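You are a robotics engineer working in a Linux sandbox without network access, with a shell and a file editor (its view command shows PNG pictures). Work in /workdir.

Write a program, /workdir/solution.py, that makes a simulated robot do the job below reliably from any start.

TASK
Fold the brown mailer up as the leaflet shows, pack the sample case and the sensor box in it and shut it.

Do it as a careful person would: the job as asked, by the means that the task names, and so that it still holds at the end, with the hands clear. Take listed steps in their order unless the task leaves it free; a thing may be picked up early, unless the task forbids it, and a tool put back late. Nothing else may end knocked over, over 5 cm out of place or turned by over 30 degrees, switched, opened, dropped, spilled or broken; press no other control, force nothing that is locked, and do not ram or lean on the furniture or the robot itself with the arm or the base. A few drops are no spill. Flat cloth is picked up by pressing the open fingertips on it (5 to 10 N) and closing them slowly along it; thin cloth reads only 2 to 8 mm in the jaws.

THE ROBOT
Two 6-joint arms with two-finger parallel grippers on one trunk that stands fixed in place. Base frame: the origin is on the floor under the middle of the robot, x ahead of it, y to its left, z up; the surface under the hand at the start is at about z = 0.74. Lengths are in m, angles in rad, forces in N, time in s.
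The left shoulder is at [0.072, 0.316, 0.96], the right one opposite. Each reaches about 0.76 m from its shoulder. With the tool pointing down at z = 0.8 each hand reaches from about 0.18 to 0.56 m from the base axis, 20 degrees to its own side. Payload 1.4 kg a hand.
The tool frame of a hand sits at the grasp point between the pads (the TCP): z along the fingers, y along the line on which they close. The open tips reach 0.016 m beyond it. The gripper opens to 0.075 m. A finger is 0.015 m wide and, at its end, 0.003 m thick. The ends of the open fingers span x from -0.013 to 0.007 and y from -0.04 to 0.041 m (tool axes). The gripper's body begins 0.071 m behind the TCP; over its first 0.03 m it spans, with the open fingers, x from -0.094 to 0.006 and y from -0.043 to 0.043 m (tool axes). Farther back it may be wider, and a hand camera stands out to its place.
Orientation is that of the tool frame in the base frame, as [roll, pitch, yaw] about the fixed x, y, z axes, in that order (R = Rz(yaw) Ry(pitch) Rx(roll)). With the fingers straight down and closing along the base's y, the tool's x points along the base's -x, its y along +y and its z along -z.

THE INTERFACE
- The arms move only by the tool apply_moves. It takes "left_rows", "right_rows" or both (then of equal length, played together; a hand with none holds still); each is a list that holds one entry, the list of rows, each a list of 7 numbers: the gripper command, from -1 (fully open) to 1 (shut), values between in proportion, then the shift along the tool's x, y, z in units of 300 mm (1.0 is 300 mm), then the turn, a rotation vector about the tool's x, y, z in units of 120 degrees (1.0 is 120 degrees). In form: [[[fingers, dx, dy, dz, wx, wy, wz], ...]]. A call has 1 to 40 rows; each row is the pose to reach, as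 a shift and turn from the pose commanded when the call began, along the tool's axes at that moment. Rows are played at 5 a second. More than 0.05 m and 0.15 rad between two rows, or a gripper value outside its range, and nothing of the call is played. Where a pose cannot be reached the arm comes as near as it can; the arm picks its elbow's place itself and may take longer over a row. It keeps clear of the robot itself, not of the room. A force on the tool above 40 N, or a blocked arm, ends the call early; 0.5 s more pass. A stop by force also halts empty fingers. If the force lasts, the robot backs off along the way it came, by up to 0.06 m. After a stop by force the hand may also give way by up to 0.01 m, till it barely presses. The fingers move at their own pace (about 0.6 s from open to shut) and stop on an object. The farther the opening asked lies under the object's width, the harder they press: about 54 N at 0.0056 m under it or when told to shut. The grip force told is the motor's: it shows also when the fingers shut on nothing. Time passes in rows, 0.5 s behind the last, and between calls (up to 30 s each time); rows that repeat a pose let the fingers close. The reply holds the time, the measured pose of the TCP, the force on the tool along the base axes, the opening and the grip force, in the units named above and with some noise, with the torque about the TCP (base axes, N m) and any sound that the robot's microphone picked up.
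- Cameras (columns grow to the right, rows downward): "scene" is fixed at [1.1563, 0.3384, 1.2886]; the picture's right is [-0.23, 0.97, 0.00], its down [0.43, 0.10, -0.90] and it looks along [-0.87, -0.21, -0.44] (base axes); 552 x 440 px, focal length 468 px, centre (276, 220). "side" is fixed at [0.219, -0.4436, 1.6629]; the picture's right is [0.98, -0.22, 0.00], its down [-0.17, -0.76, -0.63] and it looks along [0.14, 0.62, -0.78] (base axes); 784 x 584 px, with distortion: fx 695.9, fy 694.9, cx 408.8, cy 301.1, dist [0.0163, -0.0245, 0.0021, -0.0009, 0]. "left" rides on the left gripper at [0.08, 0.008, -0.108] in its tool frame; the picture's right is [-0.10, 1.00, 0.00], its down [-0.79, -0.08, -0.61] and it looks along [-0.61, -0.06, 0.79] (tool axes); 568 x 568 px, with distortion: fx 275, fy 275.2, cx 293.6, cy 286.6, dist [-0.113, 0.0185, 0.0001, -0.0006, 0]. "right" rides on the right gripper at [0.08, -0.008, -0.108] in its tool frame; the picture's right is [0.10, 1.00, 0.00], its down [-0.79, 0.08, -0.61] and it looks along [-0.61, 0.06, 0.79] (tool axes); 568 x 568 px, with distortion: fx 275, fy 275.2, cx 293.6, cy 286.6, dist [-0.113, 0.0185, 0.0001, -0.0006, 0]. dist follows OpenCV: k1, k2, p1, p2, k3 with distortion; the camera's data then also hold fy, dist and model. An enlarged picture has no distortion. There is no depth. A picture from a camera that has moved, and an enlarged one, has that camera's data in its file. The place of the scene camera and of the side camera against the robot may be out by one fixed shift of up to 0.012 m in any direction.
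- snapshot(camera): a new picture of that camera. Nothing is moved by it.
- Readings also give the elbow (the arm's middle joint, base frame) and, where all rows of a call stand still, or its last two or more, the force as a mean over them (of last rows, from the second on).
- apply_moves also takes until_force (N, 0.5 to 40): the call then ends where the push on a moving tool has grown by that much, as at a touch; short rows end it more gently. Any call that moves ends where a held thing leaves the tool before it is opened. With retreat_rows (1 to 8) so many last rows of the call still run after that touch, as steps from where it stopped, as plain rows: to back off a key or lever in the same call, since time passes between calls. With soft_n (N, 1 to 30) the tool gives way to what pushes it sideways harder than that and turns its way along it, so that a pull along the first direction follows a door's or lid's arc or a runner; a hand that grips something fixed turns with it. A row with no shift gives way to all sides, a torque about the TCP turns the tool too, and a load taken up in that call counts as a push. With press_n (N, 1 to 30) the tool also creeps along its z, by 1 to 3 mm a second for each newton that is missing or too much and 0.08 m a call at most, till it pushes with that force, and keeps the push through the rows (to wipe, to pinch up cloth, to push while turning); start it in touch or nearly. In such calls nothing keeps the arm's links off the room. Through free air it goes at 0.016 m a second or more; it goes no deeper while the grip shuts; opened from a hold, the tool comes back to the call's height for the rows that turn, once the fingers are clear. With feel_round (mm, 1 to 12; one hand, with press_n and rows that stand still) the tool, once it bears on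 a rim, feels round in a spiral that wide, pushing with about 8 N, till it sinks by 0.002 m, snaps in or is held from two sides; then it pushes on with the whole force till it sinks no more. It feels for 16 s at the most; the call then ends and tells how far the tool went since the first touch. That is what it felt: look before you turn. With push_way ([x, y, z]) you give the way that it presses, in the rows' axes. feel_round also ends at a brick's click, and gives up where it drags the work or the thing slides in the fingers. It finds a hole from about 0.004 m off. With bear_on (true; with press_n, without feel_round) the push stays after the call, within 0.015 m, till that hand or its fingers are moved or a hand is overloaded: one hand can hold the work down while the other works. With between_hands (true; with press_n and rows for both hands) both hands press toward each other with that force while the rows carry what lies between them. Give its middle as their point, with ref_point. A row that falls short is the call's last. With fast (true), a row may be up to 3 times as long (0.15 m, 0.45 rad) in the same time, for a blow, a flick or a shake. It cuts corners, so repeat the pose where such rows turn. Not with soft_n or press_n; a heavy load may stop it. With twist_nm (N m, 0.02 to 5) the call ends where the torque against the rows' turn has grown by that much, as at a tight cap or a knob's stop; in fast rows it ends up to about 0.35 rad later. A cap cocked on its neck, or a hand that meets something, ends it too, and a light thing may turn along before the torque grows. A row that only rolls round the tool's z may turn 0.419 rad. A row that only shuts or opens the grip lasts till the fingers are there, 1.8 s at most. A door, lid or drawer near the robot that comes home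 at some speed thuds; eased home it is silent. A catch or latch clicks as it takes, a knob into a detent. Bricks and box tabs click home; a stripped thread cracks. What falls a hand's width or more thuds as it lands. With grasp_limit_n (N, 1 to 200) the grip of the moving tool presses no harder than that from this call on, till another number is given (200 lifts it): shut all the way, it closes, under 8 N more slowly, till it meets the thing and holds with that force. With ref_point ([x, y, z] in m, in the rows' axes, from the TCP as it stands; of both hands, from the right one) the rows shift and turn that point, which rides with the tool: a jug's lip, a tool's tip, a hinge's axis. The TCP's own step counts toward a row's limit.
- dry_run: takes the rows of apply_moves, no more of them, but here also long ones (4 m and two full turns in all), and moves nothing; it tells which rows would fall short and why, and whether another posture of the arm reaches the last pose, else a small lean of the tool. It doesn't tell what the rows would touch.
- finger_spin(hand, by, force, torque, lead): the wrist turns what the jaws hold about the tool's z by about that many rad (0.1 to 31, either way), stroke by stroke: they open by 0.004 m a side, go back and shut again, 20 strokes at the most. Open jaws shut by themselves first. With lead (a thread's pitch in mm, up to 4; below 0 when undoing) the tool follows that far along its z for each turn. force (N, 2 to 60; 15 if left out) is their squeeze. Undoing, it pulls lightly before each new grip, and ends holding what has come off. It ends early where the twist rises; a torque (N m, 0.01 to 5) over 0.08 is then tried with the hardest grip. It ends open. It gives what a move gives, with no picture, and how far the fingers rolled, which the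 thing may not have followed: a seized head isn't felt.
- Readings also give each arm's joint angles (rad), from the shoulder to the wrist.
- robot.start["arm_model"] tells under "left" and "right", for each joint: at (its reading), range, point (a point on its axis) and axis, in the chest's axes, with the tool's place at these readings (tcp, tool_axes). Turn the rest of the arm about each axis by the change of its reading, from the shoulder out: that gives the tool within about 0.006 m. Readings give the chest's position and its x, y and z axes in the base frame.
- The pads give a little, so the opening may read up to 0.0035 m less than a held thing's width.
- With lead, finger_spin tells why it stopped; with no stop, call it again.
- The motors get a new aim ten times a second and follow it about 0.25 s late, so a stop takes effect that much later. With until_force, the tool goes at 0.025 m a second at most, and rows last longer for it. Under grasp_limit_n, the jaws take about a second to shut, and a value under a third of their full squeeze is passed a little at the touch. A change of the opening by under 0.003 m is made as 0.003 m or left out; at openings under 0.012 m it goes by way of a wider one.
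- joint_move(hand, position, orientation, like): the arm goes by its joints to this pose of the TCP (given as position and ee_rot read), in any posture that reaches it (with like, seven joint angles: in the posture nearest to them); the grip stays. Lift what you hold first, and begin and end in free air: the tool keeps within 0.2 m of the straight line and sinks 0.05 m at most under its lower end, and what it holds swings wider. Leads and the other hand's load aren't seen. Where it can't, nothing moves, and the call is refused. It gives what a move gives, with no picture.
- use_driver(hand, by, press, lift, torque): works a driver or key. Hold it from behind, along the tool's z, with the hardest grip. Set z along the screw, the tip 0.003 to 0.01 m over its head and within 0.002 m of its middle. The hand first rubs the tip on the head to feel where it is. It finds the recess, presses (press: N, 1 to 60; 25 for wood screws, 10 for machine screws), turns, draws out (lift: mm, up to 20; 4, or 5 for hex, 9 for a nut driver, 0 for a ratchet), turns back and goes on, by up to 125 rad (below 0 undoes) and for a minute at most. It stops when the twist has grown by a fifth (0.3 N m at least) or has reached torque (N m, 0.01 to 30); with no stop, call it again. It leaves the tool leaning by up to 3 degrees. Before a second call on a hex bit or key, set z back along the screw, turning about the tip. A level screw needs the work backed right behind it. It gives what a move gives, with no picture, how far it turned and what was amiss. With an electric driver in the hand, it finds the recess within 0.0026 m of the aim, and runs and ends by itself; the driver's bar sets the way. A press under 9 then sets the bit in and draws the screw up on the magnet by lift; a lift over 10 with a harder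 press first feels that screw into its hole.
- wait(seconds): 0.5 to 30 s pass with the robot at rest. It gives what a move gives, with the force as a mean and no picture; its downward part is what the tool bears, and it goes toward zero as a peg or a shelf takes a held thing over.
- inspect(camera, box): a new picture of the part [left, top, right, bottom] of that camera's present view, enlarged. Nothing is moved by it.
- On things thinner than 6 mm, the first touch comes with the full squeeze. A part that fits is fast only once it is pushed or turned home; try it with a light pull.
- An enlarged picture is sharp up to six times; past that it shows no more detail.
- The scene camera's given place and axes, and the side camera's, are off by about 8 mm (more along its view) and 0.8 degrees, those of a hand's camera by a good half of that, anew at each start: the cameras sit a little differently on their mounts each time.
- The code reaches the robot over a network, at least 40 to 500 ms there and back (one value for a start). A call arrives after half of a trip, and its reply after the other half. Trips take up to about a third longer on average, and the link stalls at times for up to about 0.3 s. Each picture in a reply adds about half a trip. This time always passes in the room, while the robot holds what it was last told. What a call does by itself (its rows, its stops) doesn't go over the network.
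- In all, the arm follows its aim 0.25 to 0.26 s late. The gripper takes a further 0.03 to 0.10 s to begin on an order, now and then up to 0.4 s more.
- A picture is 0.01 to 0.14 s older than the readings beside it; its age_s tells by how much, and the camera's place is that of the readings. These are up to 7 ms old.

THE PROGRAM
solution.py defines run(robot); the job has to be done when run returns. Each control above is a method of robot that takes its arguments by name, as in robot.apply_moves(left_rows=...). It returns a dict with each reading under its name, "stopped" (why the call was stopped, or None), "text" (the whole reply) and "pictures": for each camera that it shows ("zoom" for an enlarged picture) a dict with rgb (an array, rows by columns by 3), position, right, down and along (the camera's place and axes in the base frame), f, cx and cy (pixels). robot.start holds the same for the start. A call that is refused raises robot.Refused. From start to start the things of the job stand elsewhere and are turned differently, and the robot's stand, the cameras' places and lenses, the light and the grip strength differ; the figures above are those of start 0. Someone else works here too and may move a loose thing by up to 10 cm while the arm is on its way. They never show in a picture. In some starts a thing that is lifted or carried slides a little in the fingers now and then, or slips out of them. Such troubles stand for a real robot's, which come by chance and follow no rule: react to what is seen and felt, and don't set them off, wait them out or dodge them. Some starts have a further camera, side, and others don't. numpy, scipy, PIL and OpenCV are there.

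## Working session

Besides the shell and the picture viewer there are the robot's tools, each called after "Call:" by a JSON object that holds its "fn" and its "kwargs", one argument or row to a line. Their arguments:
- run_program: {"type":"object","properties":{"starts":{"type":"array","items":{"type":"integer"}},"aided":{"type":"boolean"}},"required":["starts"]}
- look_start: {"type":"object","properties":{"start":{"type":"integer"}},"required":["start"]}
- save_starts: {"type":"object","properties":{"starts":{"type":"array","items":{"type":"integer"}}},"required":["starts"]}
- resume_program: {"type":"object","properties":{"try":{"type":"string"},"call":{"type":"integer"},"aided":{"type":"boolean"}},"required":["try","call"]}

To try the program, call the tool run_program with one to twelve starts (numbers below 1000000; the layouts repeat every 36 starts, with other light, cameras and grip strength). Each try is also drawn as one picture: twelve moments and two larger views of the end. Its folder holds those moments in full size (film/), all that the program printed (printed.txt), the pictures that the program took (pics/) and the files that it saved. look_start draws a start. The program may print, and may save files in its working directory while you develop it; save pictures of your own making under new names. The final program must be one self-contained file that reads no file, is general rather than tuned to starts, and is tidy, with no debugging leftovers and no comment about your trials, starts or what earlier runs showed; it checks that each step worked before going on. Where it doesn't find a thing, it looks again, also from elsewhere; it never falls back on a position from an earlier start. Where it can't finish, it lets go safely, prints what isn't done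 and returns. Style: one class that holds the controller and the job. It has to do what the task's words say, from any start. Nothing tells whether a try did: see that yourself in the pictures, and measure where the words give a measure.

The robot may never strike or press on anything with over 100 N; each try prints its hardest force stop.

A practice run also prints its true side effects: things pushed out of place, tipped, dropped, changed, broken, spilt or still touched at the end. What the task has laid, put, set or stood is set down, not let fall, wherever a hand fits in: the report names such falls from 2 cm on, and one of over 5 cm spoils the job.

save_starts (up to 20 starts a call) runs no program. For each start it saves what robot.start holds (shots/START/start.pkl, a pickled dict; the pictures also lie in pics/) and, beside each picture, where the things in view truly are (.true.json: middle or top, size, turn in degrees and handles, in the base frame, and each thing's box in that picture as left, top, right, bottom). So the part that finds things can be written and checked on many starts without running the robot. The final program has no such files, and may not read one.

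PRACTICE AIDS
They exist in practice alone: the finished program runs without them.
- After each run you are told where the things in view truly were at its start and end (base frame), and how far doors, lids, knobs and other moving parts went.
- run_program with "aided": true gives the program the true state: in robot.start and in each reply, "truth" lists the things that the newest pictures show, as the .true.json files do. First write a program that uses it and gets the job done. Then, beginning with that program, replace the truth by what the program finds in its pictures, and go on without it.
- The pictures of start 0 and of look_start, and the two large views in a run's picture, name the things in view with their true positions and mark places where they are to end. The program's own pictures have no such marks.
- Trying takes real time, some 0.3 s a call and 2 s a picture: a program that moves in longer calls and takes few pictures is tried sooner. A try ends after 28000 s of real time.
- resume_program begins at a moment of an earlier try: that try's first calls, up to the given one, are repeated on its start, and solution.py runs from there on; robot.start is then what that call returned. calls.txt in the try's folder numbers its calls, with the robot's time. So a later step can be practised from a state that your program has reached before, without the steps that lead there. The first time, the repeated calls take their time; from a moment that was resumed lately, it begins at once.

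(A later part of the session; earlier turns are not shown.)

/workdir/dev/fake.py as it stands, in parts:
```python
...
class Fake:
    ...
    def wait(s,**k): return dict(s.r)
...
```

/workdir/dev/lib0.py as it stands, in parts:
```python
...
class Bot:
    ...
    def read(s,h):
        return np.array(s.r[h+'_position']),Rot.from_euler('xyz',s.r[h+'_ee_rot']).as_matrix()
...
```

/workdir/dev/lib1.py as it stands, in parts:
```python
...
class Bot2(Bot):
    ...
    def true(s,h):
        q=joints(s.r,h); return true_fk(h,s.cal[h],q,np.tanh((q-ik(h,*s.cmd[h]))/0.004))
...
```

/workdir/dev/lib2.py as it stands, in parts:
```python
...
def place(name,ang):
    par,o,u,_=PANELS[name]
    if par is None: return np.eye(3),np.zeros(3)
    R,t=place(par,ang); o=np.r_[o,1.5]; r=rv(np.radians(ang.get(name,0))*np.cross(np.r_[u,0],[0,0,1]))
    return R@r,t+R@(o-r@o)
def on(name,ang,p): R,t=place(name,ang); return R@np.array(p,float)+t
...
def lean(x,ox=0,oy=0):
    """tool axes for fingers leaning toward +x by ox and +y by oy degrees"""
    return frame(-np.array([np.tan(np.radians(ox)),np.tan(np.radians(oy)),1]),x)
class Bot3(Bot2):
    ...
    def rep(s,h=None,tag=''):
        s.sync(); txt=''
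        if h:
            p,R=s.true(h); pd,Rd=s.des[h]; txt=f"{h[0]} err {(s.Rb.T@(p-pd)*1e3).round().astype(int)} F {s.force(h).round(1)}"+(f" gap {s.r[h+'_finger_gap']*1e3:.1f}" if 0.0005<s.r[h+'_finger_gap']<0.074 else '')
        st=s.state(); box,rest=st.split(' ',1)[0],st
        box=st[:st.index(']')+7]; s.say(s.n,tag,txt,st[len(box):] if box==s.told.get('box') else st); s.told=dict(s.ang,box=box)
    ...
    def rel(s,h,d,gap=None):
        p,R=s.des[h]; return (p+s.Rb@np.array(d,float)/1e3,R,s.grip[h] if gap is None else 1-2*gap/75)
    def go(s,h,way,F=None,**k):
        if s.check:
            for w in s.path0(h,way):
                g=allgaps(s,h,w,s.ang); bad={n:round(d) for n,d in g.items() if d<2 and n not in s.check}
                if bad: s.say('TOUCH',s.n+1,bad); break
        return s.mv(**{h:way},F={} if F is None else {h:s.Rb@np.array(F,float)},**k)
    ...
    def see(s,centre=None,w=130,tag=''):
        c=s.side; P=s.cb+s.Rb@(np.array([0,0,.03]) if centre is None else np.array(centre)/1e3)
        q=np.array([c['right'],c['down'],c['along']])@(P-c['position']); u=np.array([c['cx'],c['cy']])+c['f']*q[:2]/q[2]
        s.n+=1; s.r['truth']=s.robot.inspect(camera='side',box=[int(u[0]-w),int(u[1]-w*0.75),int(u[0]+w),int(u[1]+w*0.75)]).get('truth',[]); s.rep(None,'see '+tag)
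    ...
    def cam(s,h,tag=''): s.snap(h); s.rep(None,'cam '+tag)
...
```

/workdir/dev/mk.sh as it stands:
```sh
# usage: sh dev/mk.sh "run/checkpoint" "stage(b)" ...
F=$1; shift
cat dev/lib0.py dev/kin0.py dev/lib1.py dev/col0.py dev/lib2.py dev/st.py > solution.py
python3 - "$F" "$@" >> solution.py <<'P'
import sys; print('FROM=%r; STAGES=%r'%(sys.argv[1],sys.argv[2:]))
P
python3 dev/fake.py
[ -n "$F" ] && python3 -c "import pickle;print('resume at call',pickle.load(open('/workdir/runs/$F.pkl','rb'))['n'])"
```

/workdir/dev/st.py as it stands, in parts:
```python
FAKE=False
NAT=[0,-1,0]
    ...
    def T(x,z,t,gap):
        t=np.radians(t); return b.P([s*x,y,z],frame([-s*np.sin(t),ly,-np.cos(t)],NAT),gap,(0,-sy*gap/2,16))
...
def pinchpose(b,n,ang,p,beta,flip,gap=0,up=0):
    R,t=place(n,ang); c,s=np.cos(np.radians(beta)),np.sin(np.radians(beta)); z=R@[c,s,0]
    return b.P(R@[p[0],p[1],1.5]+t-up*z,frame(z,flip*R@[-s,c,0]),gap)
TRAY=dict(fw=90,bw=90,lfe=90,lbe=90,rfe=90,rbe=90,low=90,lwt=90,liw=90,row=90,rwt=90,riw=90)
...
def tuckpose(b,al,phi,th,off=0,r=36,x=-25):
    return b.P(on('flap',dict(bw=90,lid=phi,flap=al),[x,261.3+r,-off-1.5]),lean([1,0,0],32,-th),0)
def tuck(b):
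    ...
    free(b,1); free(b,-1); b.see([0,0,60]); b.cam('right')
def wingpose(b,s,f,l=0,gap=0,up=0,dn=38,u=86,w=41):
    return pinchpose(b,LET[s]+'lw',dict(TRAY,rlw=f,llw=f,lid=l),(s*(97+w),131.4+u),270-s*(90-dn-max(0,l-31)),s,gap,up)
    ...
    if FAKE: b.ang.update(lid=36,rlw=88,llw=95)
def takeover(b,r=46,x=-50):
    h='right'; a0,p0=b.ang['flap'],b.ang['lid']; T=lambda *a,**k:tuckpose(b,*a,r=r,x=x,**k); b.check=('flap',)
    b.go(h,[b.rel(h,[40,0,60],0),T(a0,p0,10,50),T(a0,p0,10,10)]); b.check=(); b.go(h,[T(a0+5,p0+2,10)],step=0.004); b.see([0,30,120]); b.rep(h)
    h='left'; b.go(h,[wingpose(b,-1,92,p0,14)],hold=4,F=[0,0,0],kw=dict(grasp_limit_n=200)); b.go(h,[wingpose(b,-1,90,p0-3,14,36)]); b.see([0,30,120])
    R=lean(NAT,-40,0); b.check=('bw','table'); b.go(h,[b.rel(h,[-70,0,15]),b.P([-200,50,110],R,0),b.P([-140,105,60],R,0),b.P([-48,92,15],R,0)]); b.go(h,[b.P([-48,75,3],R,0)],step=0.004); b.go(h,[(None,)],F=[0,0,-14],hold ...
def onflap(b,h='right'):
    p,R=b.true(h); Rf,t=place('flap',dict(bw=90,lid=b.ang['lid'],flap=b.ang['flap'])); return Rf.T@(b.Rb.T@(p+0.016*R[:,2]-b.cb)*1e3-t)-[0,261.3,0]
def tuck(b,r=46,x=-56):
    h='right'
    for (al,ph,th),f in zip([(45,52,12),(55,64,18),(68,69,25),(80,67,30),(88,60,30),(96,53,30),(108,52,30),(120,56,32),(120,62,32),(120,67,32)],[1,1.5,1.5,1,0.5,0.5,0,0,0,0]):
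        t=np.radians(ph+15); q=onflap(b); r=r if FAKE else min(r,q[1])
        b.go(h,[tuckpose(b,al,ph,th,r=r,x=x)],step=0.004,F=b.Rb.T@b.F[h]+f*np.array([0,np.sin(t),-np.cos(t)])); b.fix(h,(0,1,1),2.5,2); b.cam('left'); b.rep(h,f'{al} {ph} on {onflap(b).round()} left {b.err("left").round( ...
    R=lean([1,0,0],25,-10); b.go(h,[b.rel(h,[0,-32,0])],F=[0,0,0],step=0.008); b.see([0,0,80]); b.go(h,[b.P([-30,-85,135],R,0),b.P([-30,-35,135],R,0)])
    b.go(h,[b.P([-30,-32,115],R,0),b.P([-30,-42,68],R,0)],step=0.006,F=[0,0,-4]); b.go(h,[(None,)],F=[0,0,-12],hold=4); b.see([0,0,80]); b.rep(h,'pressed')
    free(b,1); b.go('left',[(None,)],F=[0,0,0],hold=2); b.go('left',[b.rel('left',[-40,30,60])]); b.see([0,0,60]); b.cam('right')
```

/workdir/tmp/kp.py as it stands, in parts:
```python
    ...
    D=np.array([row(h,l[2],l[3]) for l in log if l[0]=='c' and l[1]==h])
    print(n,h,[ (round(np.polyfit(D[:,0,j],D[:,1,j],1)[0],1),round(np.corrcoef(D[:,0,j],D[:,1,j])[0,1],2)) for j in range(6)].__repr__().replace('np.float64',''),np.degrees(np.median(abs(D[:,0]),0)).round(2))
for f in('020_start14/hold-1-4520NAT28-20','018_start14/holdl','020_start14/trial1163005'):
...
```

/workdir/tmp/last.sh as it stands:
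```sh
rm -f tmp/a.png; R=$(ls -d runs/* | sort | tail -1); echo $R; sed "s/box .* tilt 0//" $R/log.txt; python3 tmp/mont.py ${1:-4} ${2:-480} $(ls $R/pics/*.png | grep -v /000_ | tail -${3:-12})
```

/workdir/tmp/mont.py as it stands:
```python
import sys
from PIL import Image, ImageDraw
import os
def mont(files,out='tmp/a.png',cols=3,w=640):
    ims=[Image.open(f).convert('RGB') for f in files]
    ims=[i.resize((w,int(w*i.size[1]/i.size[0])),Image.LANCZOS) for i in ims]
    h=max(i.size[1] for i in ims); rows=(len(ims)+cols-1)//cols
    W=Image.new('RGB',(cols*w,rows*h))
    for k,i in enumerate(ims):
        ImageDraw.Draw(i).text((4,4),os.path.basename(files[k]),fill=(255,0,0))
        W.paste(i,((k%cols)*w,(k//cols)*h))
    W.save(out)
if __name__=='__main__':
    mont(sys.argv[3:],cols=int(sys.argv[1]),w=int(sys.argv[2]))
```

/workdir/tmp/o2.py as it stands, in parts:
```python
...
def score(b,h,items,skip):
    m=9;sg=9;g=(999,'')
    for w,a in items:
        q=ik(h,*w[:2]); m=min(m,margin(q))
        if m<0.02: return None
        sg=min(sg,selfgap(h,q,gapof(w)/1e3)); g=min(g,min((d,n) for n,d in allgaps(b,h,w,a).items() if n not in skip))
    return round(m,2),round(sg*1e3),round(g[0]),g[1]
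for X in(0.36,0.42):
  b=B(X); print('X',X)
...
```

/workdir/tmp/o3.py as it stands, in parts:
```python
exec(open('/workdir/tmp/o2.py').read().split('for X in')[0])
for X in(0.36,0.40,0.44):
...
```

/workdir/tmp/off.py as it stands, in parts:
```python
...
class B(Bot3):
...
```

View /workdir/tmp/a.png

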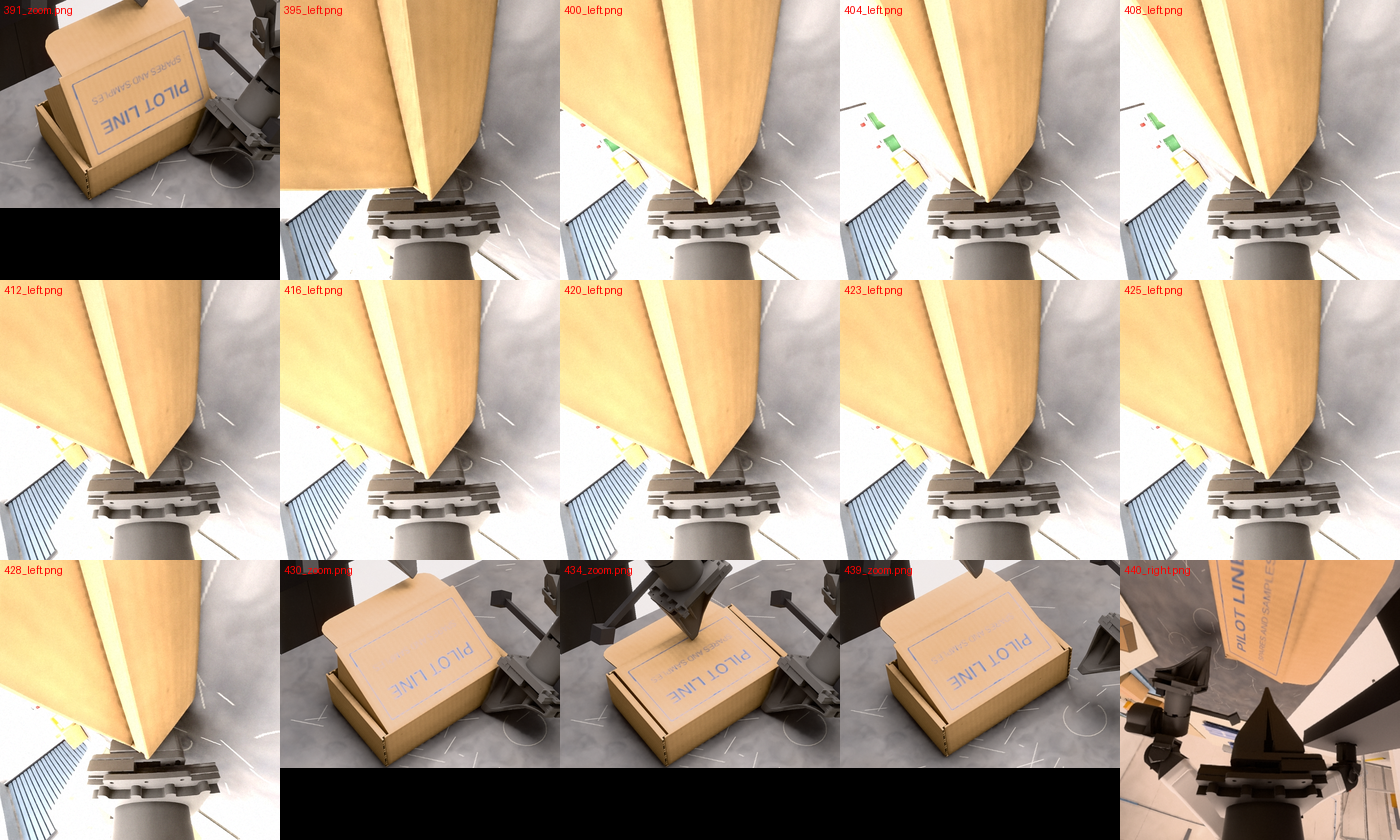

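```bash
cd /workdir; cat > tmp/o4.py <<'E'
exec(open('/workdir/tmp/o2.py').read().split('for X in')[0])
for X,Y,yaw in((0.36,0,-90),(0.41,0,-90),(0.45,0,-90),(0.38,0.08,-90),(0.41,0,-70),(0.38,0,-60)):
  b=B(X,Y,yaw); print('X',X,Y,yaw)
  for beta in(190,200,210,220,232,245,260):
    out=[]
    for x in(25,60):
        best=None
        for f in range(0,141,5):
            A=dict(TRAY,flap=f); r=score(b,'right',[(pinchpose(b,'flap',A,(x,261+36),beta,1),A)],['flap'])
            if r is None or r[0]<0.06 or r[1]<12 or r[2]<3: break
            best=f
        out.append((best,r))
    print(beta,str(out).replace('np.float64',''))
E
python3 tmp/o4.py
```

```text
X 0.36 0 -90
190 [(80, None), (80, None)]
200 [(80, None), (80, None)]
210 [(80, None), (80, None)]
220 [(80, None), (80, None)]
232 [(80, ((0.04), 46, 31, 'lid')), (80, None)]
245 [(85, None), (85, None)]
260 [(None, None), (None, None)]
X 0.41 0 -90
190 [(85, ((0.04), 109, 13, 'rlw')), (85, None)]
200 [(85, None), (85, None)]
210 [(85, None), (80, ((0.04), 75, 29, 'lid'))]
220 [(85, None), (80, ((0.04), 64, 30, 'lid'))]
232 [(85, None), (85, None)]
245 [(None, None), (85, None)]
260 [(None, None), (None, None)]
X 0.45 0 -90
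190 [(95, None), (90, ((0.04), 141, 28, 'lid'))]
200 [(90, None), (85, ((0.05), 118, 29, 'lid'))]
210 [(85, ((0.04), 98, 29, 'lid')), (85, None)]
220 [(85, None), (85, None)]
232 [(None, None), (None, ((0.05), 252, 31, 'rlw'))]
245 [(None, None), (None, None)]
260 [(None, None), (None, None)]
X 0.38 0.08 -90
190 [(90, None), (85, None)]
200 [(85, ((0.02), 66, 17, 'rlw')), (85, None)]
210 [(85, None), (85, None)]
220 [(85, None), (85, None)]
232 [(90, None), (85, None)]
245 [(None, None), (None, None)]
260 [(None, None), (None, None)]
X 0.41 0 -70
190 [(None, None), (None, None)]
200 [(None, None), (None, None)]
210 [(None, None), (None, None)]
220 [(None, None), (None, None)]
232 [(None, None), (None, None)]
245 [(None, None), (None, None)]
260 [(None, None), (None, None)]
X 0.38 0 -60
190 [(None, None), (None, None)]
200 [(None, None), (None, None)]
210 [(None, None), (None, None)]
220 [(None, None), (None, None)]
232 [(None, None), (None, None)]
245 [(None, None), (None, None)]
260 [(None, None), (None, None)]
```

```bash
cd /workdir; cat >> dev/st.py <<'E'
def flapcrease(b,A=84,T=20,beta=240,x=45,back=0):
    h='right'; a0=b.ang.get('flap',0); c=b.cb,b.Rb
    def P(f,gap=0,up=0,dy=0):
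        b.cb,b.Rb=c; p=pinchpose(b,'flap',dict(TRAY,flap=f),(x,261+38),beta,1,gap,up); return (p[0]+b.Rb@[0,dy/1e3,0],)+p[1:]
    b.check=('flap',); b.go(h,[P(a0,50,50)],step=0.03); b.go(h,[P(a0,50)],step=0.012); b.go(h,[P(a0)],hold=4); b.check=()
    b.go(h,[P(f,dy=back*(f-a0)/(A-a0)) for f in np.linspace(a0,A,9)[1:]],step=0.008,F=[0,0,-4]); b.see([0,30,150]); b.rep(h,'top')
    if T: b.n+=1; b.robot.wait(seconds=T); b.see([0,30,150])
    b.go(h,[P(f) for f in np.linspace(A,48,4)[1:]],step=0.01,F=[0,0,0]); b.go(h,[P(48,50)],hold=3); b.go(h,[P(48,50,50)]); b.see([0,30,150]); b.n+=1; b.robot.wait(seconds=10); b.see([0,30,150])
    if FAKE: b.ang['flap']=40
E
sh dev/mk.sh 046_start14/packall "flapcrease(b,84,0)" "flapcrease(b,84,25)" "flapcrease(b,84,0,back=25)"
```

```text
== flapcrease(b,84,0)
== flapcrease(b,84,25)
== flapcrease(b,84,0,back=25)

resume at call 299
```

Call:
{"fn": "resume_program", "kwargs": {
  "try": "046_start14",
  "call": 299,
  "aided": true
}}

```text
start 14: the program ran to its end; ended at 682 s after 35 calls; force stops 0; side effects: none; picture: runs/054_start14/film.png
truly, at the start (base frame, m): brown mailer middle [0.366, 0.078, 0.741], turned -94.0 degrees; sample case middle [0.484, 0.337, 0.749], turned -36.0 degrees; brown mailer inside top [0.37, 0.078, 0.743], turned -94.0 degrees; sensor box middle [0.458, -0.275, 0.75], turned -55.0 degrees; brown mailer right wall top middle [0.352, -0.098, 0.741], turned to 0.0 degrees (shut 90.0, open 0.0); brown mailer right outer wall middle [0.355, -0.062, 0.741], turned to 0.0 degrees (shut 90.0, open 0.0); brown mailer right inner wall middle [0.349, -0.133, 0.741], turned to 0.0 degrees (shut 90.0, open 0.0); brown mailer right front ear middle [0.258, -0.049, 0.741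], turned to -0.0 degrees (shut 90.0, open 0.0); brown mailer right back ear middle [0.453, -0.063, 0.741], turned to 0.0 degrees (shut 90.0, open 0.0); brown mailer front wall middle [0.267, 0.086, 0.741], turned to 0.0 degrees (shut 90.0, open 0.0); brown mailer back wall middle [0.465, 0.071, 0.741], turned to -0.0 degrees (shut 90.0, open 0.0); brown mailer right lid wing middle [0.554, -0.058, 0.741], turned to 0.0 degrees (shut 90.0, open 0.0); brown mailer left inner wall middle [0.382, 0.29, 0.741], turned to 0.0 degrees (shut 90.0, open 0.0); brown mailer lid middle [0.562, 0.063, 0.741], turned to -0.0 degrees (shut 90.0, open 0.0); brown mailer left front ear middle [0.278, 0.22, 0.741], turned to -0.0 degrees (shut 90.0, open 0.0); brown mailer left wall top middle [0.379, 0.255, 0.741], turned to 0.0 degrees (shut 90.0, open 0.0)
truly, at the end (base frame, m): brown mailer middle [0.401, 0.006, 0.741], turned -91.0 degrees; sample case middle [0.377, 0.012, 0.752], turned -92.0 degrees; brown mailer inside top [0.405, 0.006, 0.743], turned -91.0 degrees; sensor box middle [0.436, -0.003, 0.753], turned 87.0 degrees; brown mailer tuck flap middle [0.442, 0.005, 0.956], turned to 44.1 degrees (shut 90.0, open 0.0); brown mailer right lid wing middle [0.462, -0.117, 0.873], turned to -1.4 degrees (shut 90.0, open 0.0); brown mailer lid middle [0.465, 0.004, 0.871], turned to 1.4 degrees (shut 90.0, open 0.0); brown mailer right wall top middle [0.398, -0.099, 0.806], turned to 93.7 degrees (shut 90.0, open 0.0); brown mailer right inner wall middle [0.398, -0.095, 0.774], turned to 85.7 degrees (shut 90.0, open 0.0); brown mailer right outer wall middle [0.398, -0.102, 0.774], turned to 89.6 degrees (shut 90.0, open 0.0); brown mailer right front ear middle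 [0.361, -0.098, 0.773], turned to 89.6 degrees (shut 90.0, open 0.0); brown mailer right back ear middle [0.434, -0.1, 0.773], turned to 89.6 degrees (shut 90.0, open 0.0); brown mailer left lid wing middle [0.469, 0.126, 0.873], turned to -1.4 degrees (shut 90.0, open 0.0); brown mailer front wall middle [0.334, 0.008, 0.774], turned to 89.4 degrees (shut 90.0, open 0.0); brown mailer back wall middle [0.467, 0.004, 0.774], turned to 90.2 degrees (shut 90.0, open 0.0); brown mailer left wall top middle [0.403, 0.111, 0.806], turned to 93.1 degrees (shut 90.0, open 0.0)
truly, parts that move: brown mailer right wall top turns from 90 (shut) to 0 (open) degrees: 0 at the start, 0 to 93.7 on the way, 93.7 at the end; brown mailer right outer wall turns from 90 (shut) to 0 (open) degrees: 0 at the start, 0 to 89.6 on the way, 89.6 at the end; brown mailer right inner wall turns from 90 (shut) to 0 (open) degrees: 0 at the start, 0 to 85.7 on the way, 85.7 at the end; brown mailer right front ear turns from 90 (shut) to 0 (open) degrees: -0 at the start, -0 to 89.6 on the way, 89.6 at the end; brown mailer right back ear turns from 90 (shut) to 0 (open) degrees: 0 at the start, 0 to 89.6 on the way, 89.6 at the end; brown mailer front wall turns from 90 (shut) to 0 (open) degrees: 0 at the start, 0 to 89.4 on the way, 89.4 at the end; brown mailer back wall turns from 90 (shut) to 0 (open) degrees: -0 at the start, -0 to 90.3 on the way, 90.2 at the end; brown mailer right lid wing turns from 90 (shut) to 0 (open) degrees: 0 at the start, -1.4 to 0 on the way, -1.4 at the end
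```

```bash
cd /workdir; sh tmp/last.sh 5 280 15
```

```text
runs/054_start14
== flapcrease(b,84,0)
304 see   box [368.   7.] -91.0 flap=84
304 top r err [ 2 -1 -6] F [-0.1  0.1 -3.2] gap 2.2  
308 see   box [380.   7.] -91.0 flap=42
310 see    
CHECKPOINT flapcrease840 310
== flapcrease(b,84,25)
315 see   box [379.   8.] -91.0 flap=82
315 top r err [ 0 -2 -7] F [ 0.8 -1.1 -2.6] gap 2.2  
317 see    
321 see   box [390.   6.] -91.0 flap=44
323 see    
CHECKPOINT flapcrease8425 323
== flapcrease(b,84,0,back=25)
328 see   box [391.   8.] -91.0 tilt 3 lid=-4 flap=91
328 top r err [ 0 -1 -9] F [ 0.8 -1.4 -2.9] gap 2.2  tilt 3 
332 see   box [401.   6.] -91.0 lid=1 flap=44
334 see    
CHECKPOINT flapcrease840back25 334
```

```bash
cd /workdir; python3 - <<'E'
s=open('dev/st.py').read()
s=s.replace("dn=38,u=86,w=41","dn=37,u=84,w=47")
i=s.index('def tuck(b,r=46'); j=s.index('    R=lean([1,0,0],25,-10); b.go(h,[b.rel(h,[0,-32,0])]')
s=s[:i]+'''def tuck(b,r=46,x=-56,K=0.3):
    h='right'; a0=b.ang['flap']-4
    for al,ph,th in[(56,42,12),(68,50,18),(82,53,24),(98,54,28),(112,55,30),(120,58,32),(120,63,32),(120,68,32)]:
        q=onflap(b); r=r if FAKE else max(36,min(r,q[1])); a=np.radians(al); d=np.arctan2(r*np.sin(a),130+r*np.cos(a)); g=np.pi/2-a+d; t=np.radians(ph)+d
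        Fr=(K*np.radians(min(al-a0,58))/r*1e3-np.sin(g))/np.cos(g); F=Fr*np.array([0,np.sin(t),-np.cos(t)])+np.array([0,-np.cos(t),-np.sin(t)])
        b.go(h,[tuckpose(b,al,ph,th,r=r,x=x)],step=0.004,F=F,hold=2); b.cam('right'); b.rep(h,f'{al} {ph} FF {F.round(1)} on {onflap(b).round()}')
'''+s[j:]
open('dev/st.py','w').write(s)
E
ls runs/054_start14/*.pkl; sh dev/mk.sh 054_start14/flapcrease840back25 "wings(b)" "takeover(b)" "tuck(b)"
```

```text
runs/054_start14/flapcrease840.pkl
runs/054_start14/flapcrease840back25.pkl
runs/054_start14/flapcrease8425.pkl
== wings(b)
CLEARANCE 338 ((0.007690998649976494), (19), (19))
== takeover(b)
LIMIT left [ 1.0709  0.4336  2.8783 -1.55    2.6481  0.2164]
TOUCH 352 {'lid': 2, 'low': 2}
TOUCH 353 {'lid': 2, 'low': 2}
== tuck(b)

resume at call 334
```

Call:
{"fn": "resume_program", "kwargs": {
  "try": "054_start14",
  "call": 334,
  "aided": true
}}

```text
start 14: the program ran to its end; ended at 764 s after 48 calls; force stops 0; side effects: none; picture: runs/055_start14/film.png
truly, at the start (base frame, m): brown mailer middle [0.366, 0.078, 0.741], turned -94.0 degrees; sample case middle [0.484, 0.337, 0.749], turned -36.0 degrees; brown mailer inside top [0.37, 0.078, 0.743], turned -94.0 degrees; sensor box middle [0.458, -0.275, 0.75], turned -55.0 degrees; brown mailer right wall top middle [0.352, -0.098, 0.741], turned to 0.0 degrees (shut 90.0, open 0.0); brown mailer right outer wall middle [0.355, -0.062, 0.741], turned to 0.0 degrees (shut 90.0, open 0.0); brown mailer right inner wall middle [0.349, -0.133, 0.741], turned to 0.0 degrees (shut 90.0, open 0.0); brown mailer right front ear middle [0.258, -0.049, 0.741], turned to -0.0 degrees (shut 90.0, open 0.0); brown mailer right back ear middle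 [0.453, -0.063, 0.741], turned to 0.0 degrees (shut 90.0, open 0.0); brown mailer front wall middle [0.267, 0.086, 0.741], turned to 0.0 degrees (shut 90.0, open 0.0); brown mailer back wall middle [0.465, 0.071, 0.741], turned to -0.0 degrees (shut 90.0, open 0.0); brown mailer right lid wing middle [0.554, -0.058, 0.741], turned to 0.0 degrees (shut 90.0, open 0.0); brown mailer left inner wall middle [0.382, 0.29, 0.741], turned to 0.0 degrees (shut 90.0, open 0.0); brown mailer lid middle [0.562, 0.063, 0.741], turned to -0.0 degrees (shut 90.0, open 0.0); brown mailer left front ear middle [0.278, 0.22, 0.741], turned to -0.0 degrees (shut 90.0, open 0.0); brown mailer left wall top middle [0.379, 0.255, 0.741], turned to 0.0 degrees (shut 90.0, open 0.0)
truly, at the end (base frame, m): brown mailer middle [0.4, 0.0, 0.741], turned -86.0 degrees; sample case middle [0.374, 0.005, 0.752], turned -88.0 degrees; brown mailer inside top [0.404, 0.0, 0.743], turned -86.0 degrees; sensor box middle [0.436, -0.006, 0.753], turned 92.0 degrees; brown mailer tuck flap middle [0.415, 0.001, 0.948], turned to 48.6 degrees (shut 90.0, open 0.0); brown mailer left back ear middle [0.43, 0.107, 0.773], turned to 89.6 degrees (shut 90.0, open 0.0); brown mailer left lid wing middle [0.427, 0.114, 0.868], turned to 52.7 degrees (shut 90.0, open 0.0); brown mailer lid middle [0.454, 0.003, 0.87], turned to 12.0 degrees (shut 90.0, open 0.0); brown mailer back wall middle [0.466, 0.004, 0.774], turned to 89.6 degrees (shut 90.0, open 0.0); brown mailer left wall top middle [0.393, 0.105, 0.806], turned to 92.9 degrees (shut 90.0, open 0.0); brown mailer left inner wall middle [0.393, 0.101, 0.774], turned to 86.4 degrees (shut 90.0, open 0.0); brown mailer left outer wall middle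 [0.393, 0.108, 0.774], turned to 89.6 degrees (shut 90.0, open 0.0); brown mailer left front ear middle [0.356, 0.102, 0.773], turned to 89.6 degrees (shut 90.0, open 0.0); brown mailer front wall middle [0.333, -0.004, 0.774], turned to 89.0 degrees (shut 90.0, open 0.0); brown mailer right lid wing middle [0.442, -0.109, 0.868], turned to 53.0 degrees (shut 90.0, open 0.0); brown mailer right wall top middle [0.407, -0.105, 0.806], turned to 93.6 degrees (shut 90.0, open 0.0)
truly, parts that move: brown mailer right wall top turns from 90 (shut) to 0 (open) degrees: 0 at the start, 0 to 93.7 on the way, 93.6 at the end; brown mailer right outer wall turns from 90 (shut) to 0 (open) degrees: 0 at the start, 0 to 89.6 on the way, 89.6 at the end; brown mailer right inner wall turns from 90 (shut) to 0 (open) degrees: 0 at the start, 0 to 85.8 on the way, 85.8 at the end; brown mailer right front ear turns from 90 (shut) to 0 (open) degrees: -0 at the start, -0 to 89.6 on the way, 89.6 at the end; brown mailer right back ear turns from 90 (shut) to 0 (open) degrees: 0 at the start, 0 to 89.6 on the way, 89.6 at the end; brown mailer front wall turns from 90 (shut) to 0 (open) degrees: 0 at the start, 0 to 89.5 on the way, 89 at the end; brown mailer back wall turns from 90 (shut) to 0 (open) degrees: -0 at the start, -0 to 91.2 on the way, 89.6 at the end; brown mailer right lid wing turns from 90 (shut) to 0 (open) degrees: 0 at the start, -1.4 to 94.7 on the way, 53 at the end
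```

```bash
cd /workdir; sh tmp/last.sh 5 280 15
```

```text
runs/055_start14
== wings(b)
CLEARANCE 338 (np.float64(0.007690998649976494), np.int64(19), np.int64(19))
339 see   box [411.   2.] -90.0 rlw=94 llw=94
341 see   box [409.   1.] -89.0 lid=30
341  l err [-3  0 -4] F [-0.2 -2.1 -0.3] gap 2.2  
341  r err [ 3  1 -1] F [ 0.5 -4.3 -1.3] gap 2.2  
344 see   box [409.   1.] -88.0 rlw=84
CHECKPOINT wings 344
== takeover(b)
347 see    flap=51
347  r err [1 2 0] F [-0.9  0.2 -0.8]  
350 see   box [407.   1.] -88.0 rlw=81 lid=26 llw=81 flap=58
TOUCH 352 {'low': 2}
TOUCH 353 {'low': 2}
354 see    
354 stop l err [-2  4 -1] F [  0.7  -0.5 -13.5]  
CHECKPOINT takeover 354
== tuck(b)
356 cam    lid=14 llw=53 flap=50
356 56 42 FF [ 0.  -1.2 -0.4] on [-54.  81.  84.] r err [ 2 -6 -5] F [-0.9  0.3 -1.2]  
358 cam    rlw=53
358 68 50 FF [ 0.   0.7 -1.4] on [-49.  69. 112.] r err [ 6  1 -6] F [-0.  -0.3  0.9]  
360 cam    
360 82 53 FF [ 0.   2.6 -1.9] on [-47.  52. 121.] r err [ 8  8 -5] F [-0.1 -0.1  0.7]  
362 cam    
362 98 54 FF [ 0.   4.4 -2.3] on [-46.  34. 120.] r err [10 15 -2] F [ 0.9 -1.4  2.4]  
364 cam    
364 112 55 FF [ 0.   7.8 -3.7] on [-39.  16. 103.] r err [17 26  2] F [ 0.8 -1.2  2.2]  
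366 cam    
366 120 58 FF [ 0.   8.3 -3.5] on [-39.   9. 106.] r err [16 28  3] F [ 0.9 -2.2  3.6]  
368 cam    
368 120 63 FF [ 0.   8.6 -2.8] on [-42.   7. 110.] r err [14 30  9] F [ 0.6 -1.4  1.7]  
370 cam    
370 120 68 FF [ 0.   8.8 -2. ] on [-45.   3. 112.] r err [11 34 16] F [ 0.3 -1.1  2. ]  
372 see    
376 see   box [400.   0.] -86.0 bw=90
376 pressed r err [ 22 -20 -34] F [ 0.9 -1.3 -2. ]  
381 see    lid=12
382 cam    
CHECKPOINT tuck 382
```

View /workdir/tmp/a.png

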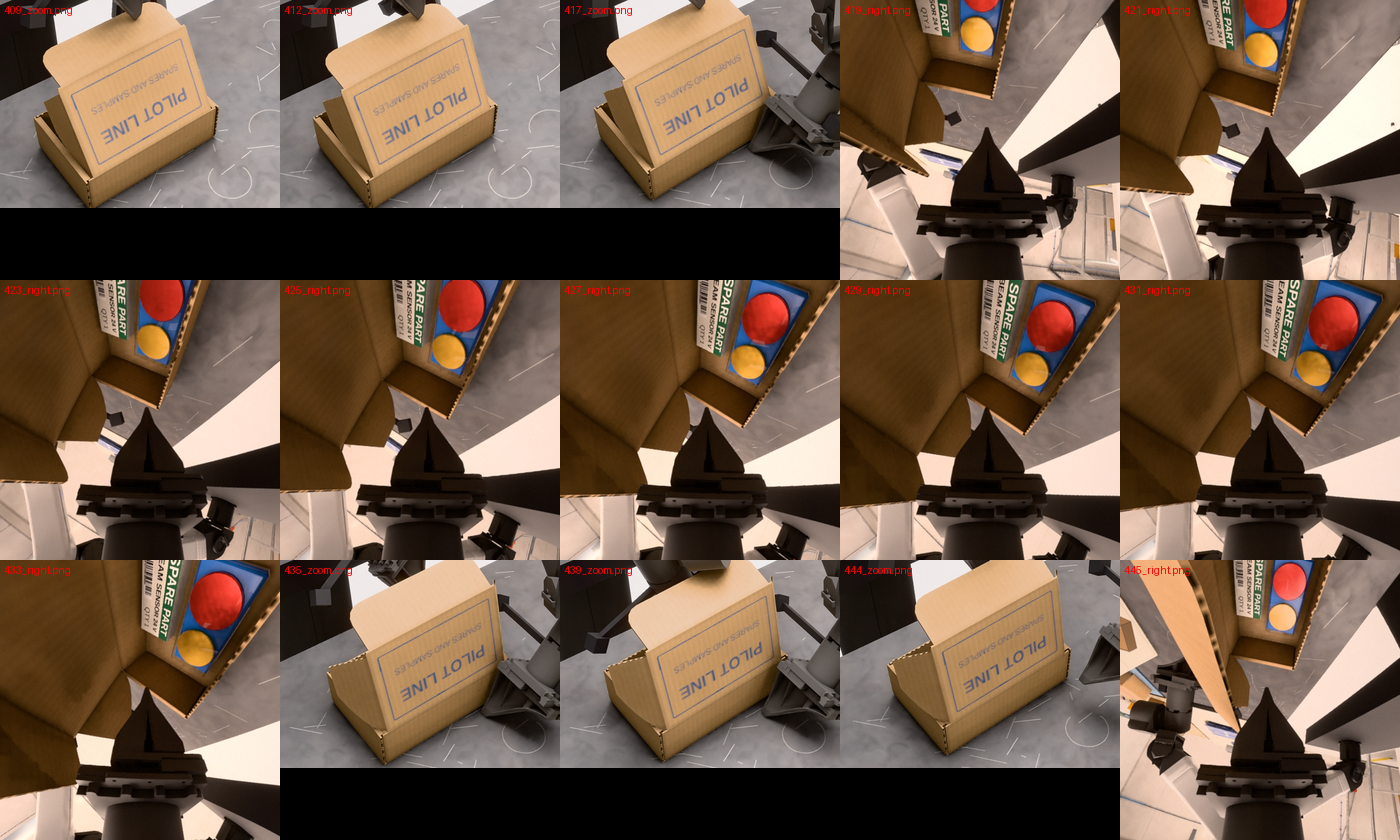

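```bash
cd /workdir; python3 - <<'E'
s=open('dev/st.py').read()
i=s.index('def takeover('); j=s.index('    R=lean([1,0,0],25,-10); b.go(h,[b.rel(h,[0,-32,0])]')
s=s[:i]+'''def takeover(b,L=62):
    h='right'; p0=b.ang['lid']; c=b.cb,b.Rb; R=lean([1,0,0],20,0); T=lambda ph,off=0,u=115:b.P(on('lid',dict(bw=90,lid=ph),[0,131.4+u,-off-2]),R,0); b.check=('lid',)
    b.go(h,[b.rel(h,[50,0,70],0),b.P([40,-10,235],R,0),T(p0,30),T(p0,8)]); b.check=(); b.go(h,[T(p0+3)],step=0.004,F=[0,0,-2]); b.see([0,30,120]); b.rep(h); b.cb,b.Rb=c
    b.go('left',[wingpose(b,-1,92,p0,14)],hold=4,F=[0,0,0],kw=dict(grasp_limit_n=200)); b.go('left',[wingpose(b,-1,90,p0-3,14,36)]); b.go('left',[b.rel('left',[-70,0,15])]); b.see([0,30,120]); b.cb,b.Rb=c
    b.go(h,[T(p,0,115-(p-p0)/4) for p in np.linspace(p0,L,6)[1:]],step=0.006); b.see([0,30,120]); b.rep(h)
    b.go(h,[b.rel(h,[0,0,60])],F=[0,0,0]); b.cam(h)
    if FAKE: b.ang['lid']=44
    h='left'; R=lean(NAT,-40,0); b.check=('bw','table','low'); b.go(h,[b.P([-200,50,110],R,0),b.P([-140,105,60],R,0),b.P([-48,92,15],R,0)]); b.go(h,[b.P([-48,74,3],R,0)],step=0.004); b.go(h,[(None,)],F=[0,0,-14],hold=3); b.see([0,30,100]); b.rep(h,'stop'); b.check=()
def onflap(b,h='right'):
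    p,R=b.true(h); Rf,t=place('flap',dict(bw=90,lid=b.ang['lid'],flap=b.ang['flap'])); return Rf.T@(b.Rb.T@(p+0.016*R[:,2]-b.cb)*1e3-t)-[0,261.3,0]
def tuck(b,r=45,x=-56,K=0.25):
    h='right'; a0,p0=b.ang['flap'],b.ang['lid']
    b.go(h,[tuckpose(b,a0,p0,15,40,r=r,x=x),tuckpose(b,a0,p0,15,6,r=r,x=x)],step=0.012); b.cam(h); b.rep(h,f'on {onflap(b).round()}')
    for al,ph,th in[(a0+15,p0+2,18),(78,p0+5,24),(95,p0+7,28),(110,52,30),(120,56,32),(120,62,32),(120,68,32)]:
        q=onflap(b); r=r if FAKE else max(36,min(r,q[1])); a=np.radians(al); d=np.arctan2(r*np.sin(a),130+r*np.cos(a)); g=np.pi/2-a+d; t=np.radians(ph)+d
        Fr=(K*np.radians(min(al-a0+4,58))/r*1e3-np.sin(g))/np.cos(g); F=Fr*np.array([0,np.sin(t),-np.cos(t)])+np.array([0,-np.cos(t),-np.sin(t)])
        b.go(h,[tuckpose(b,al,ph,th,r=r,x=x)],step=0.004,F=F,hold=2); b.cam('right'); b.rep(h,f'{al} {ph} FF {F.round(1)} on {onflap(b).round()}')
'''+s[j:]
open('dev/st.py','w').write(s)
E
sh dev/mk.sh 055_start14/wings "takeover(b)" "tuck(b)"
```

```text
== takeover(b)
TOUCH 357 {'base': 2, 'lid': 1, 'lbe': 2}
TOUCH 358 {'base': 2, 'lid': 1, 'lbe': 2}
== tuck(b)

resume at call 344
```

Call:
{"fn": "resume_program", "kwargs": {
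  "try": "055_start14",
  "call": 344,
  "aided": true
}}

```text
start 14: the program ran to its end; ended at 776 s after 43 calls; force stops 0; side effects: none; picture: runs/056_start14/film.png
truly, at the start (base frame, m): brown mailer middle [0.366, 0.078, 0.741], turned -94.0 degrees; sample case middle [0.484, 0.337, 0.749], turned -36.0 degrees; brown mailer inside top [0.37, 0.078, 0.743], turned -94.0 degrees; sensor box middle [0.458, -0.275, 0.75], turned -55.0 degrees; brown mailer right wall top middle [0.352, -0.098, 0.741], turned to 0.0 degrees (shut 90.0, open 0.0); brown mailer right outer wall middle [0.355, -0.062, 0.741], turned to 0.0 degrees (shut 90.0, open 0.0); brown mailer right inner wall middle [0.349, -0.133, 0.741], turned to 0.0 degrees (shut 90.0, open 0.0); brown mailer right front ear middle [0.258, -0.049, 0.741], turned to -0.0 degrees (shut 90.0, open 0.0); brown mailer right back ear middle [0.453, -0.063, 0.741], turned to 0.0 degrees (shut 90.0, open 0.0); brown mailer front wall middle [0.267, 0.086, 0.741], turned to 0.0 degrees (shut 90.0, open 0.0); brown mailer back wall middle [0.465, 0.071, 0.741], turned to -0.0 degrees (shut 90.0, open 0.0); brown mailer right lid wing middle [0.554, -0.058, 0.741], turned to 0.0 degrees (shut 90.0, open 0.0); brown mailer left inner wall middle [0.382, 0.29, 0.741], turned to 0.0 degrees (shut 90.0, open 0.0); brown mailer lid middle [0.562, 0.063, 0.741], turned to -0.0 degrees (shut 90.0, open 0.0); brown mailer left front ear middle [0.278, 0.22, 0.741], turned to -0.0 degrees (shut 90.0, open 0.0); brown mailer left wall top middle [0.379, 0.255, 0.741], turned to 0.0 degrees (shut 90.0, open 0.0)
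truly, at the end (base frame, m): brown mailer middle [0.339, -0.008, 0.741], turned -91.0 degrees; sample case middle [0.318, 0.0, 0.752], turned -93.0 degrees; brown mailer inside top [0.343, -0.008, 0.743], turned -91.0 degrees; sensor box middle [0.379, -0.016, 0.753], turned 87.0 degrees; brown mailer tuck flap middle [0.352, -0.008, 0.944], turned to 55.9 degrees (shut 90.0, open 0.0); brown mailer left back ear middle [0.378, 0.096, 0.773], turned to 89.6 degrees (shut 90.0, open 0.0); brown mailer left lid wing middle [0.376, 0.103, 0.867], turned to 52.3 degrees (shut 90.0, open 0.0); brown mailer left wall top middle [0.342, 0.097, 0.806], turned to 93.0 degrees (shut 90.0, open 0.0); brown mailer left inner wall middle [0.342, 0.093, 0.774], turned to 86.4 degrees (shut 90.0, open 0.0); brown mailer left outer wall middle [0.342, 0.1, 0.774], turned to 89.6 degrees (shut 90.0, open 0.0); brown mailer back wall middle [0.406, -0.01, 0.774], turned to 90.0 degrees (shut 90.0, open 0.0); brown mailer lid middle [0.392, -0.009, 0.87], turned to 11.9 degrees (shut 90.0, open 0.0); brown mailer left front ear middle [0.305, 0.098, 0.773], turned to 89.6 degrees (shut 90.0, open 0.0); brown mailer front wall middle [0.272, -0.007, 0.774], turned to 89.1 degrees (shut 90.0, open 0.0); brown mailer right lid wing middle [0.371, -0.121, 0.867], turned to 53.1 degrees (shut 90.0, open 0.0); brown mailer right wall top middle [0.337, -0.113, 0.806], turned to 93.6 degrees (shut 90.0, open 0.0)
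truly, parts that move: brown mailer right wall top turns from 90 (shut) to 0 (open) degrees: 0 at the start, 0 to 93.7 on the way, 93.6 at the end; brown mailer right outer wall turns from 90 (shut) to 0 (open) degrees: 0 at the start, 0 to 89.6 on the way, 89.6 at the end; brown mailer right inner wall turns from 90 (shut) to 0 (open) degrees: 0 at the start, 0 to 85.7 on the way, 85.7 at the end; brown mailer right front ear turns from 90 (shut) to 0 (open) degrees: -0 at the start, -0 to 89.6 on the way, 89.6 at the end; brown mailer right back ear turns from 90 (shut) to 0 (open) degrees: 0 at the start, 0 to 89.6 on the way, 89.6 at the end; brown mailer front wall turns from 90 (shut) to 0 (open) degrees: 0 at the start, 0 to 89.5 on the way, 89.1 at the end; brown mailer back wall turns from 90 (shut) to 0 (open) degrees: -0 at the start, -0 to 91.2 on the way, 90 at the end; brown mailer right lid wing turns from 90 (shut) to 0 (open) degrees: 0 at the start, -1.4 to 94.7 on the way, 53.1 at the end
```

```bash
cd /workdir; sh tmp/last.sh 5 280 15
```

```text
runs/056_start14
== takeover(b)
347 see    
347  r err [ 3  6 -6] F [-0.4 -0.9 -0.7]  
351 see   box [395.  -6.] -88.0 rlw=53 lid=21 llw=53
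353 see   box [343.  -7.] -91.0 llw=51
353  r err [ 4  7 -4] F [-0.7 -1.1 -1.1]  
355 cam   box [339.  -7.] -91.0 lid=16
TOUCH 356 {'llw': 1}
TOUCH 357 {'base': 1, 'lid': 1}
TOUCH 358 {'base': 1, 'lid': 1}
359 see   box [340.  -8.] -92.0 llw=53
359 stop l err [-2  2 -2] F [  0.7  -0.5 -13.6]  
CHECKPOINT takeover 359
== tuck(b)
361 cam    
361 on [-54.  44.  -6.] r err [ 1  1 -2] F [-0.3 -0.1  0.3]  
363 cam    lid=22 flap=50
363 59.1 17.0 FF [ 0.  0. -2.] on [-50.  35.   2.] r err [ 6 -1 -6] F [-0.3 -0.2 -0.5]  
365 cam    flap=80
365 78 20.0 FF [ 0.   1.8 -4.4] on [-50.  34.  -0.] r err [ 6 -1 -4] F [-0.2  1.2 -2.3]  
367 cam    flap=99
367 95 22.0 FF [ 0.   3.2 -5.8] on [-49.  34.  -1.] r err [ 6  3 -2] F [-0.3  1.6 -3.7]  
369 cam   box [341.  -8.] -92.0 lid=14 flap=64
369 110 52 FF [ 0.   6.2 -3.6] on [-38.  47.  97.] r err [17 18 -5] F [ 1.  -1.8  3.5]  
371 cam    
371 120 56 FF [ 0.   6.8 -3.3] on [-40.  40. 103.] r err [15 20 -2] F [-0.  -0.4  1.1]  
373 cam    
373 120 62 FF [ 0.   7.1 -2.6] on [-42.  38. 111.] r err [13 23  2] F [ 0.6 -1.2  1.8]  
375 cam    
375 120 68 FF [ 0.   7.4 -1.8] on [-43.  35. 119.] r err [12 26  5] F [ 0.6 -1.3  1.8]  
CLEARBODY 376 right 7
377 see    
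381 see   box [340.  -8.] -91.0 
381 pressed r err [ 26 -16 -29] F [ 1.3 -1.2 -1.4]  
386 see   box [339.  -8.] -91.0 lid=12 flap=56
387 cam    
CHECKPOINT tuck 387
```

View /workdir/tmp/a.png

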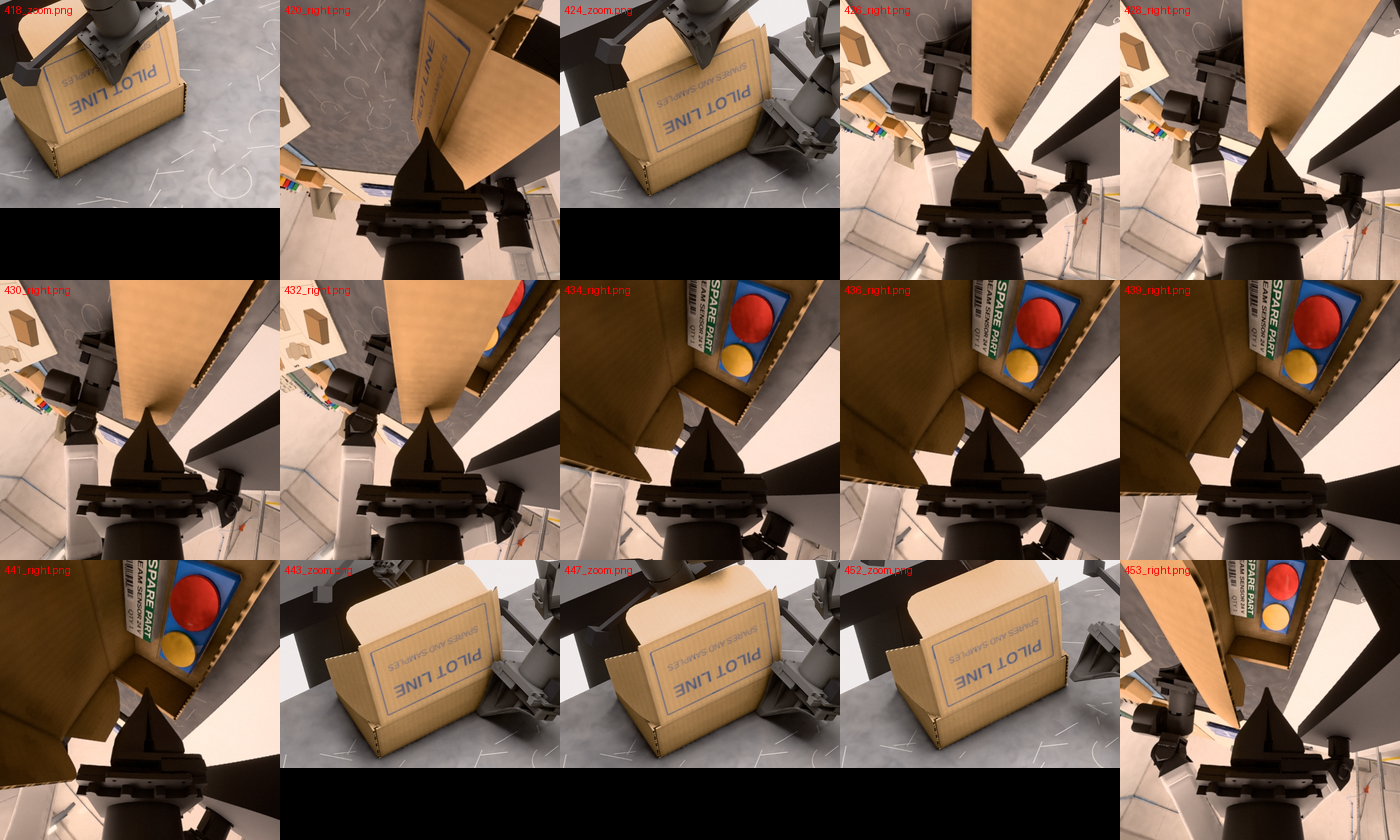

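```bash
cd /workdir; python3 - <<'E'
s=open('dev/st.py').read()
i=s.index('def takeover('); j=s.index("    b.go(h,[b.rel(h,[0,0,60])],F=[0,0,0]); b.cam(h)")
s=s[:i]+'''def takeover(b,L=62):
    h='right'; p0,a0=b.ang['lid'],b.ang['flap']; c=b.cb,b.Rb; T=lambda ph,off=0:tuckpose(b,a0+3,ph,5,off,r=17,x=-10); b.check=('flap',)
    b.go(h,[b.rel(h,[50,0,70],0),T(p0,45),T(p0,10)]); b.check=(); b.go(h,[T(p0+1)],step=0.004,F=[0,0,-4],hold=2); b.see([0,30,120]); b.rep(h,f'on {onflap(b).round()}'); b.cb,b.Rb=c
    b.go('left',[wingpose(b,-1,92,p0,16)],hold=4,F=[0,0,0],kw=dict(grasp_limit_n=200)); b.go('left',[wingpose(b,-1,90,p0-3,16,36)]); b.go('left',[b.rel('left',[-70,0,15])]); b.see([0,30,120]); b.cb,b.Rb=c
    b.go(h,[T(p) for p in np.linspace(p0,L,6)[1:]],step=0.006,F=[0,0,-2]); b.see([0,30,120]); b.rep(h,f'on {onflap(b).round()}')
'''+s[j:]
s=s.replace("(95,p0+7,28),(110,52,30),(120,56,32)","(95,p0+7,28),(110,p0+8,30),(120,56,32)")
open('dev/st.py','w').write(s)
E
sh dev/mk.sh 055_start14/wings "takeover(b)" "tuck(b)"
```

```text
== takeover(b)
TOUCH 357 {'base': 2, 'lid': 1, 'lbe': 2}
TOUCH 358 {'base': 2, 'lid': 1, 'lbe': 2}
== tuck(b)

resume at call 344
```

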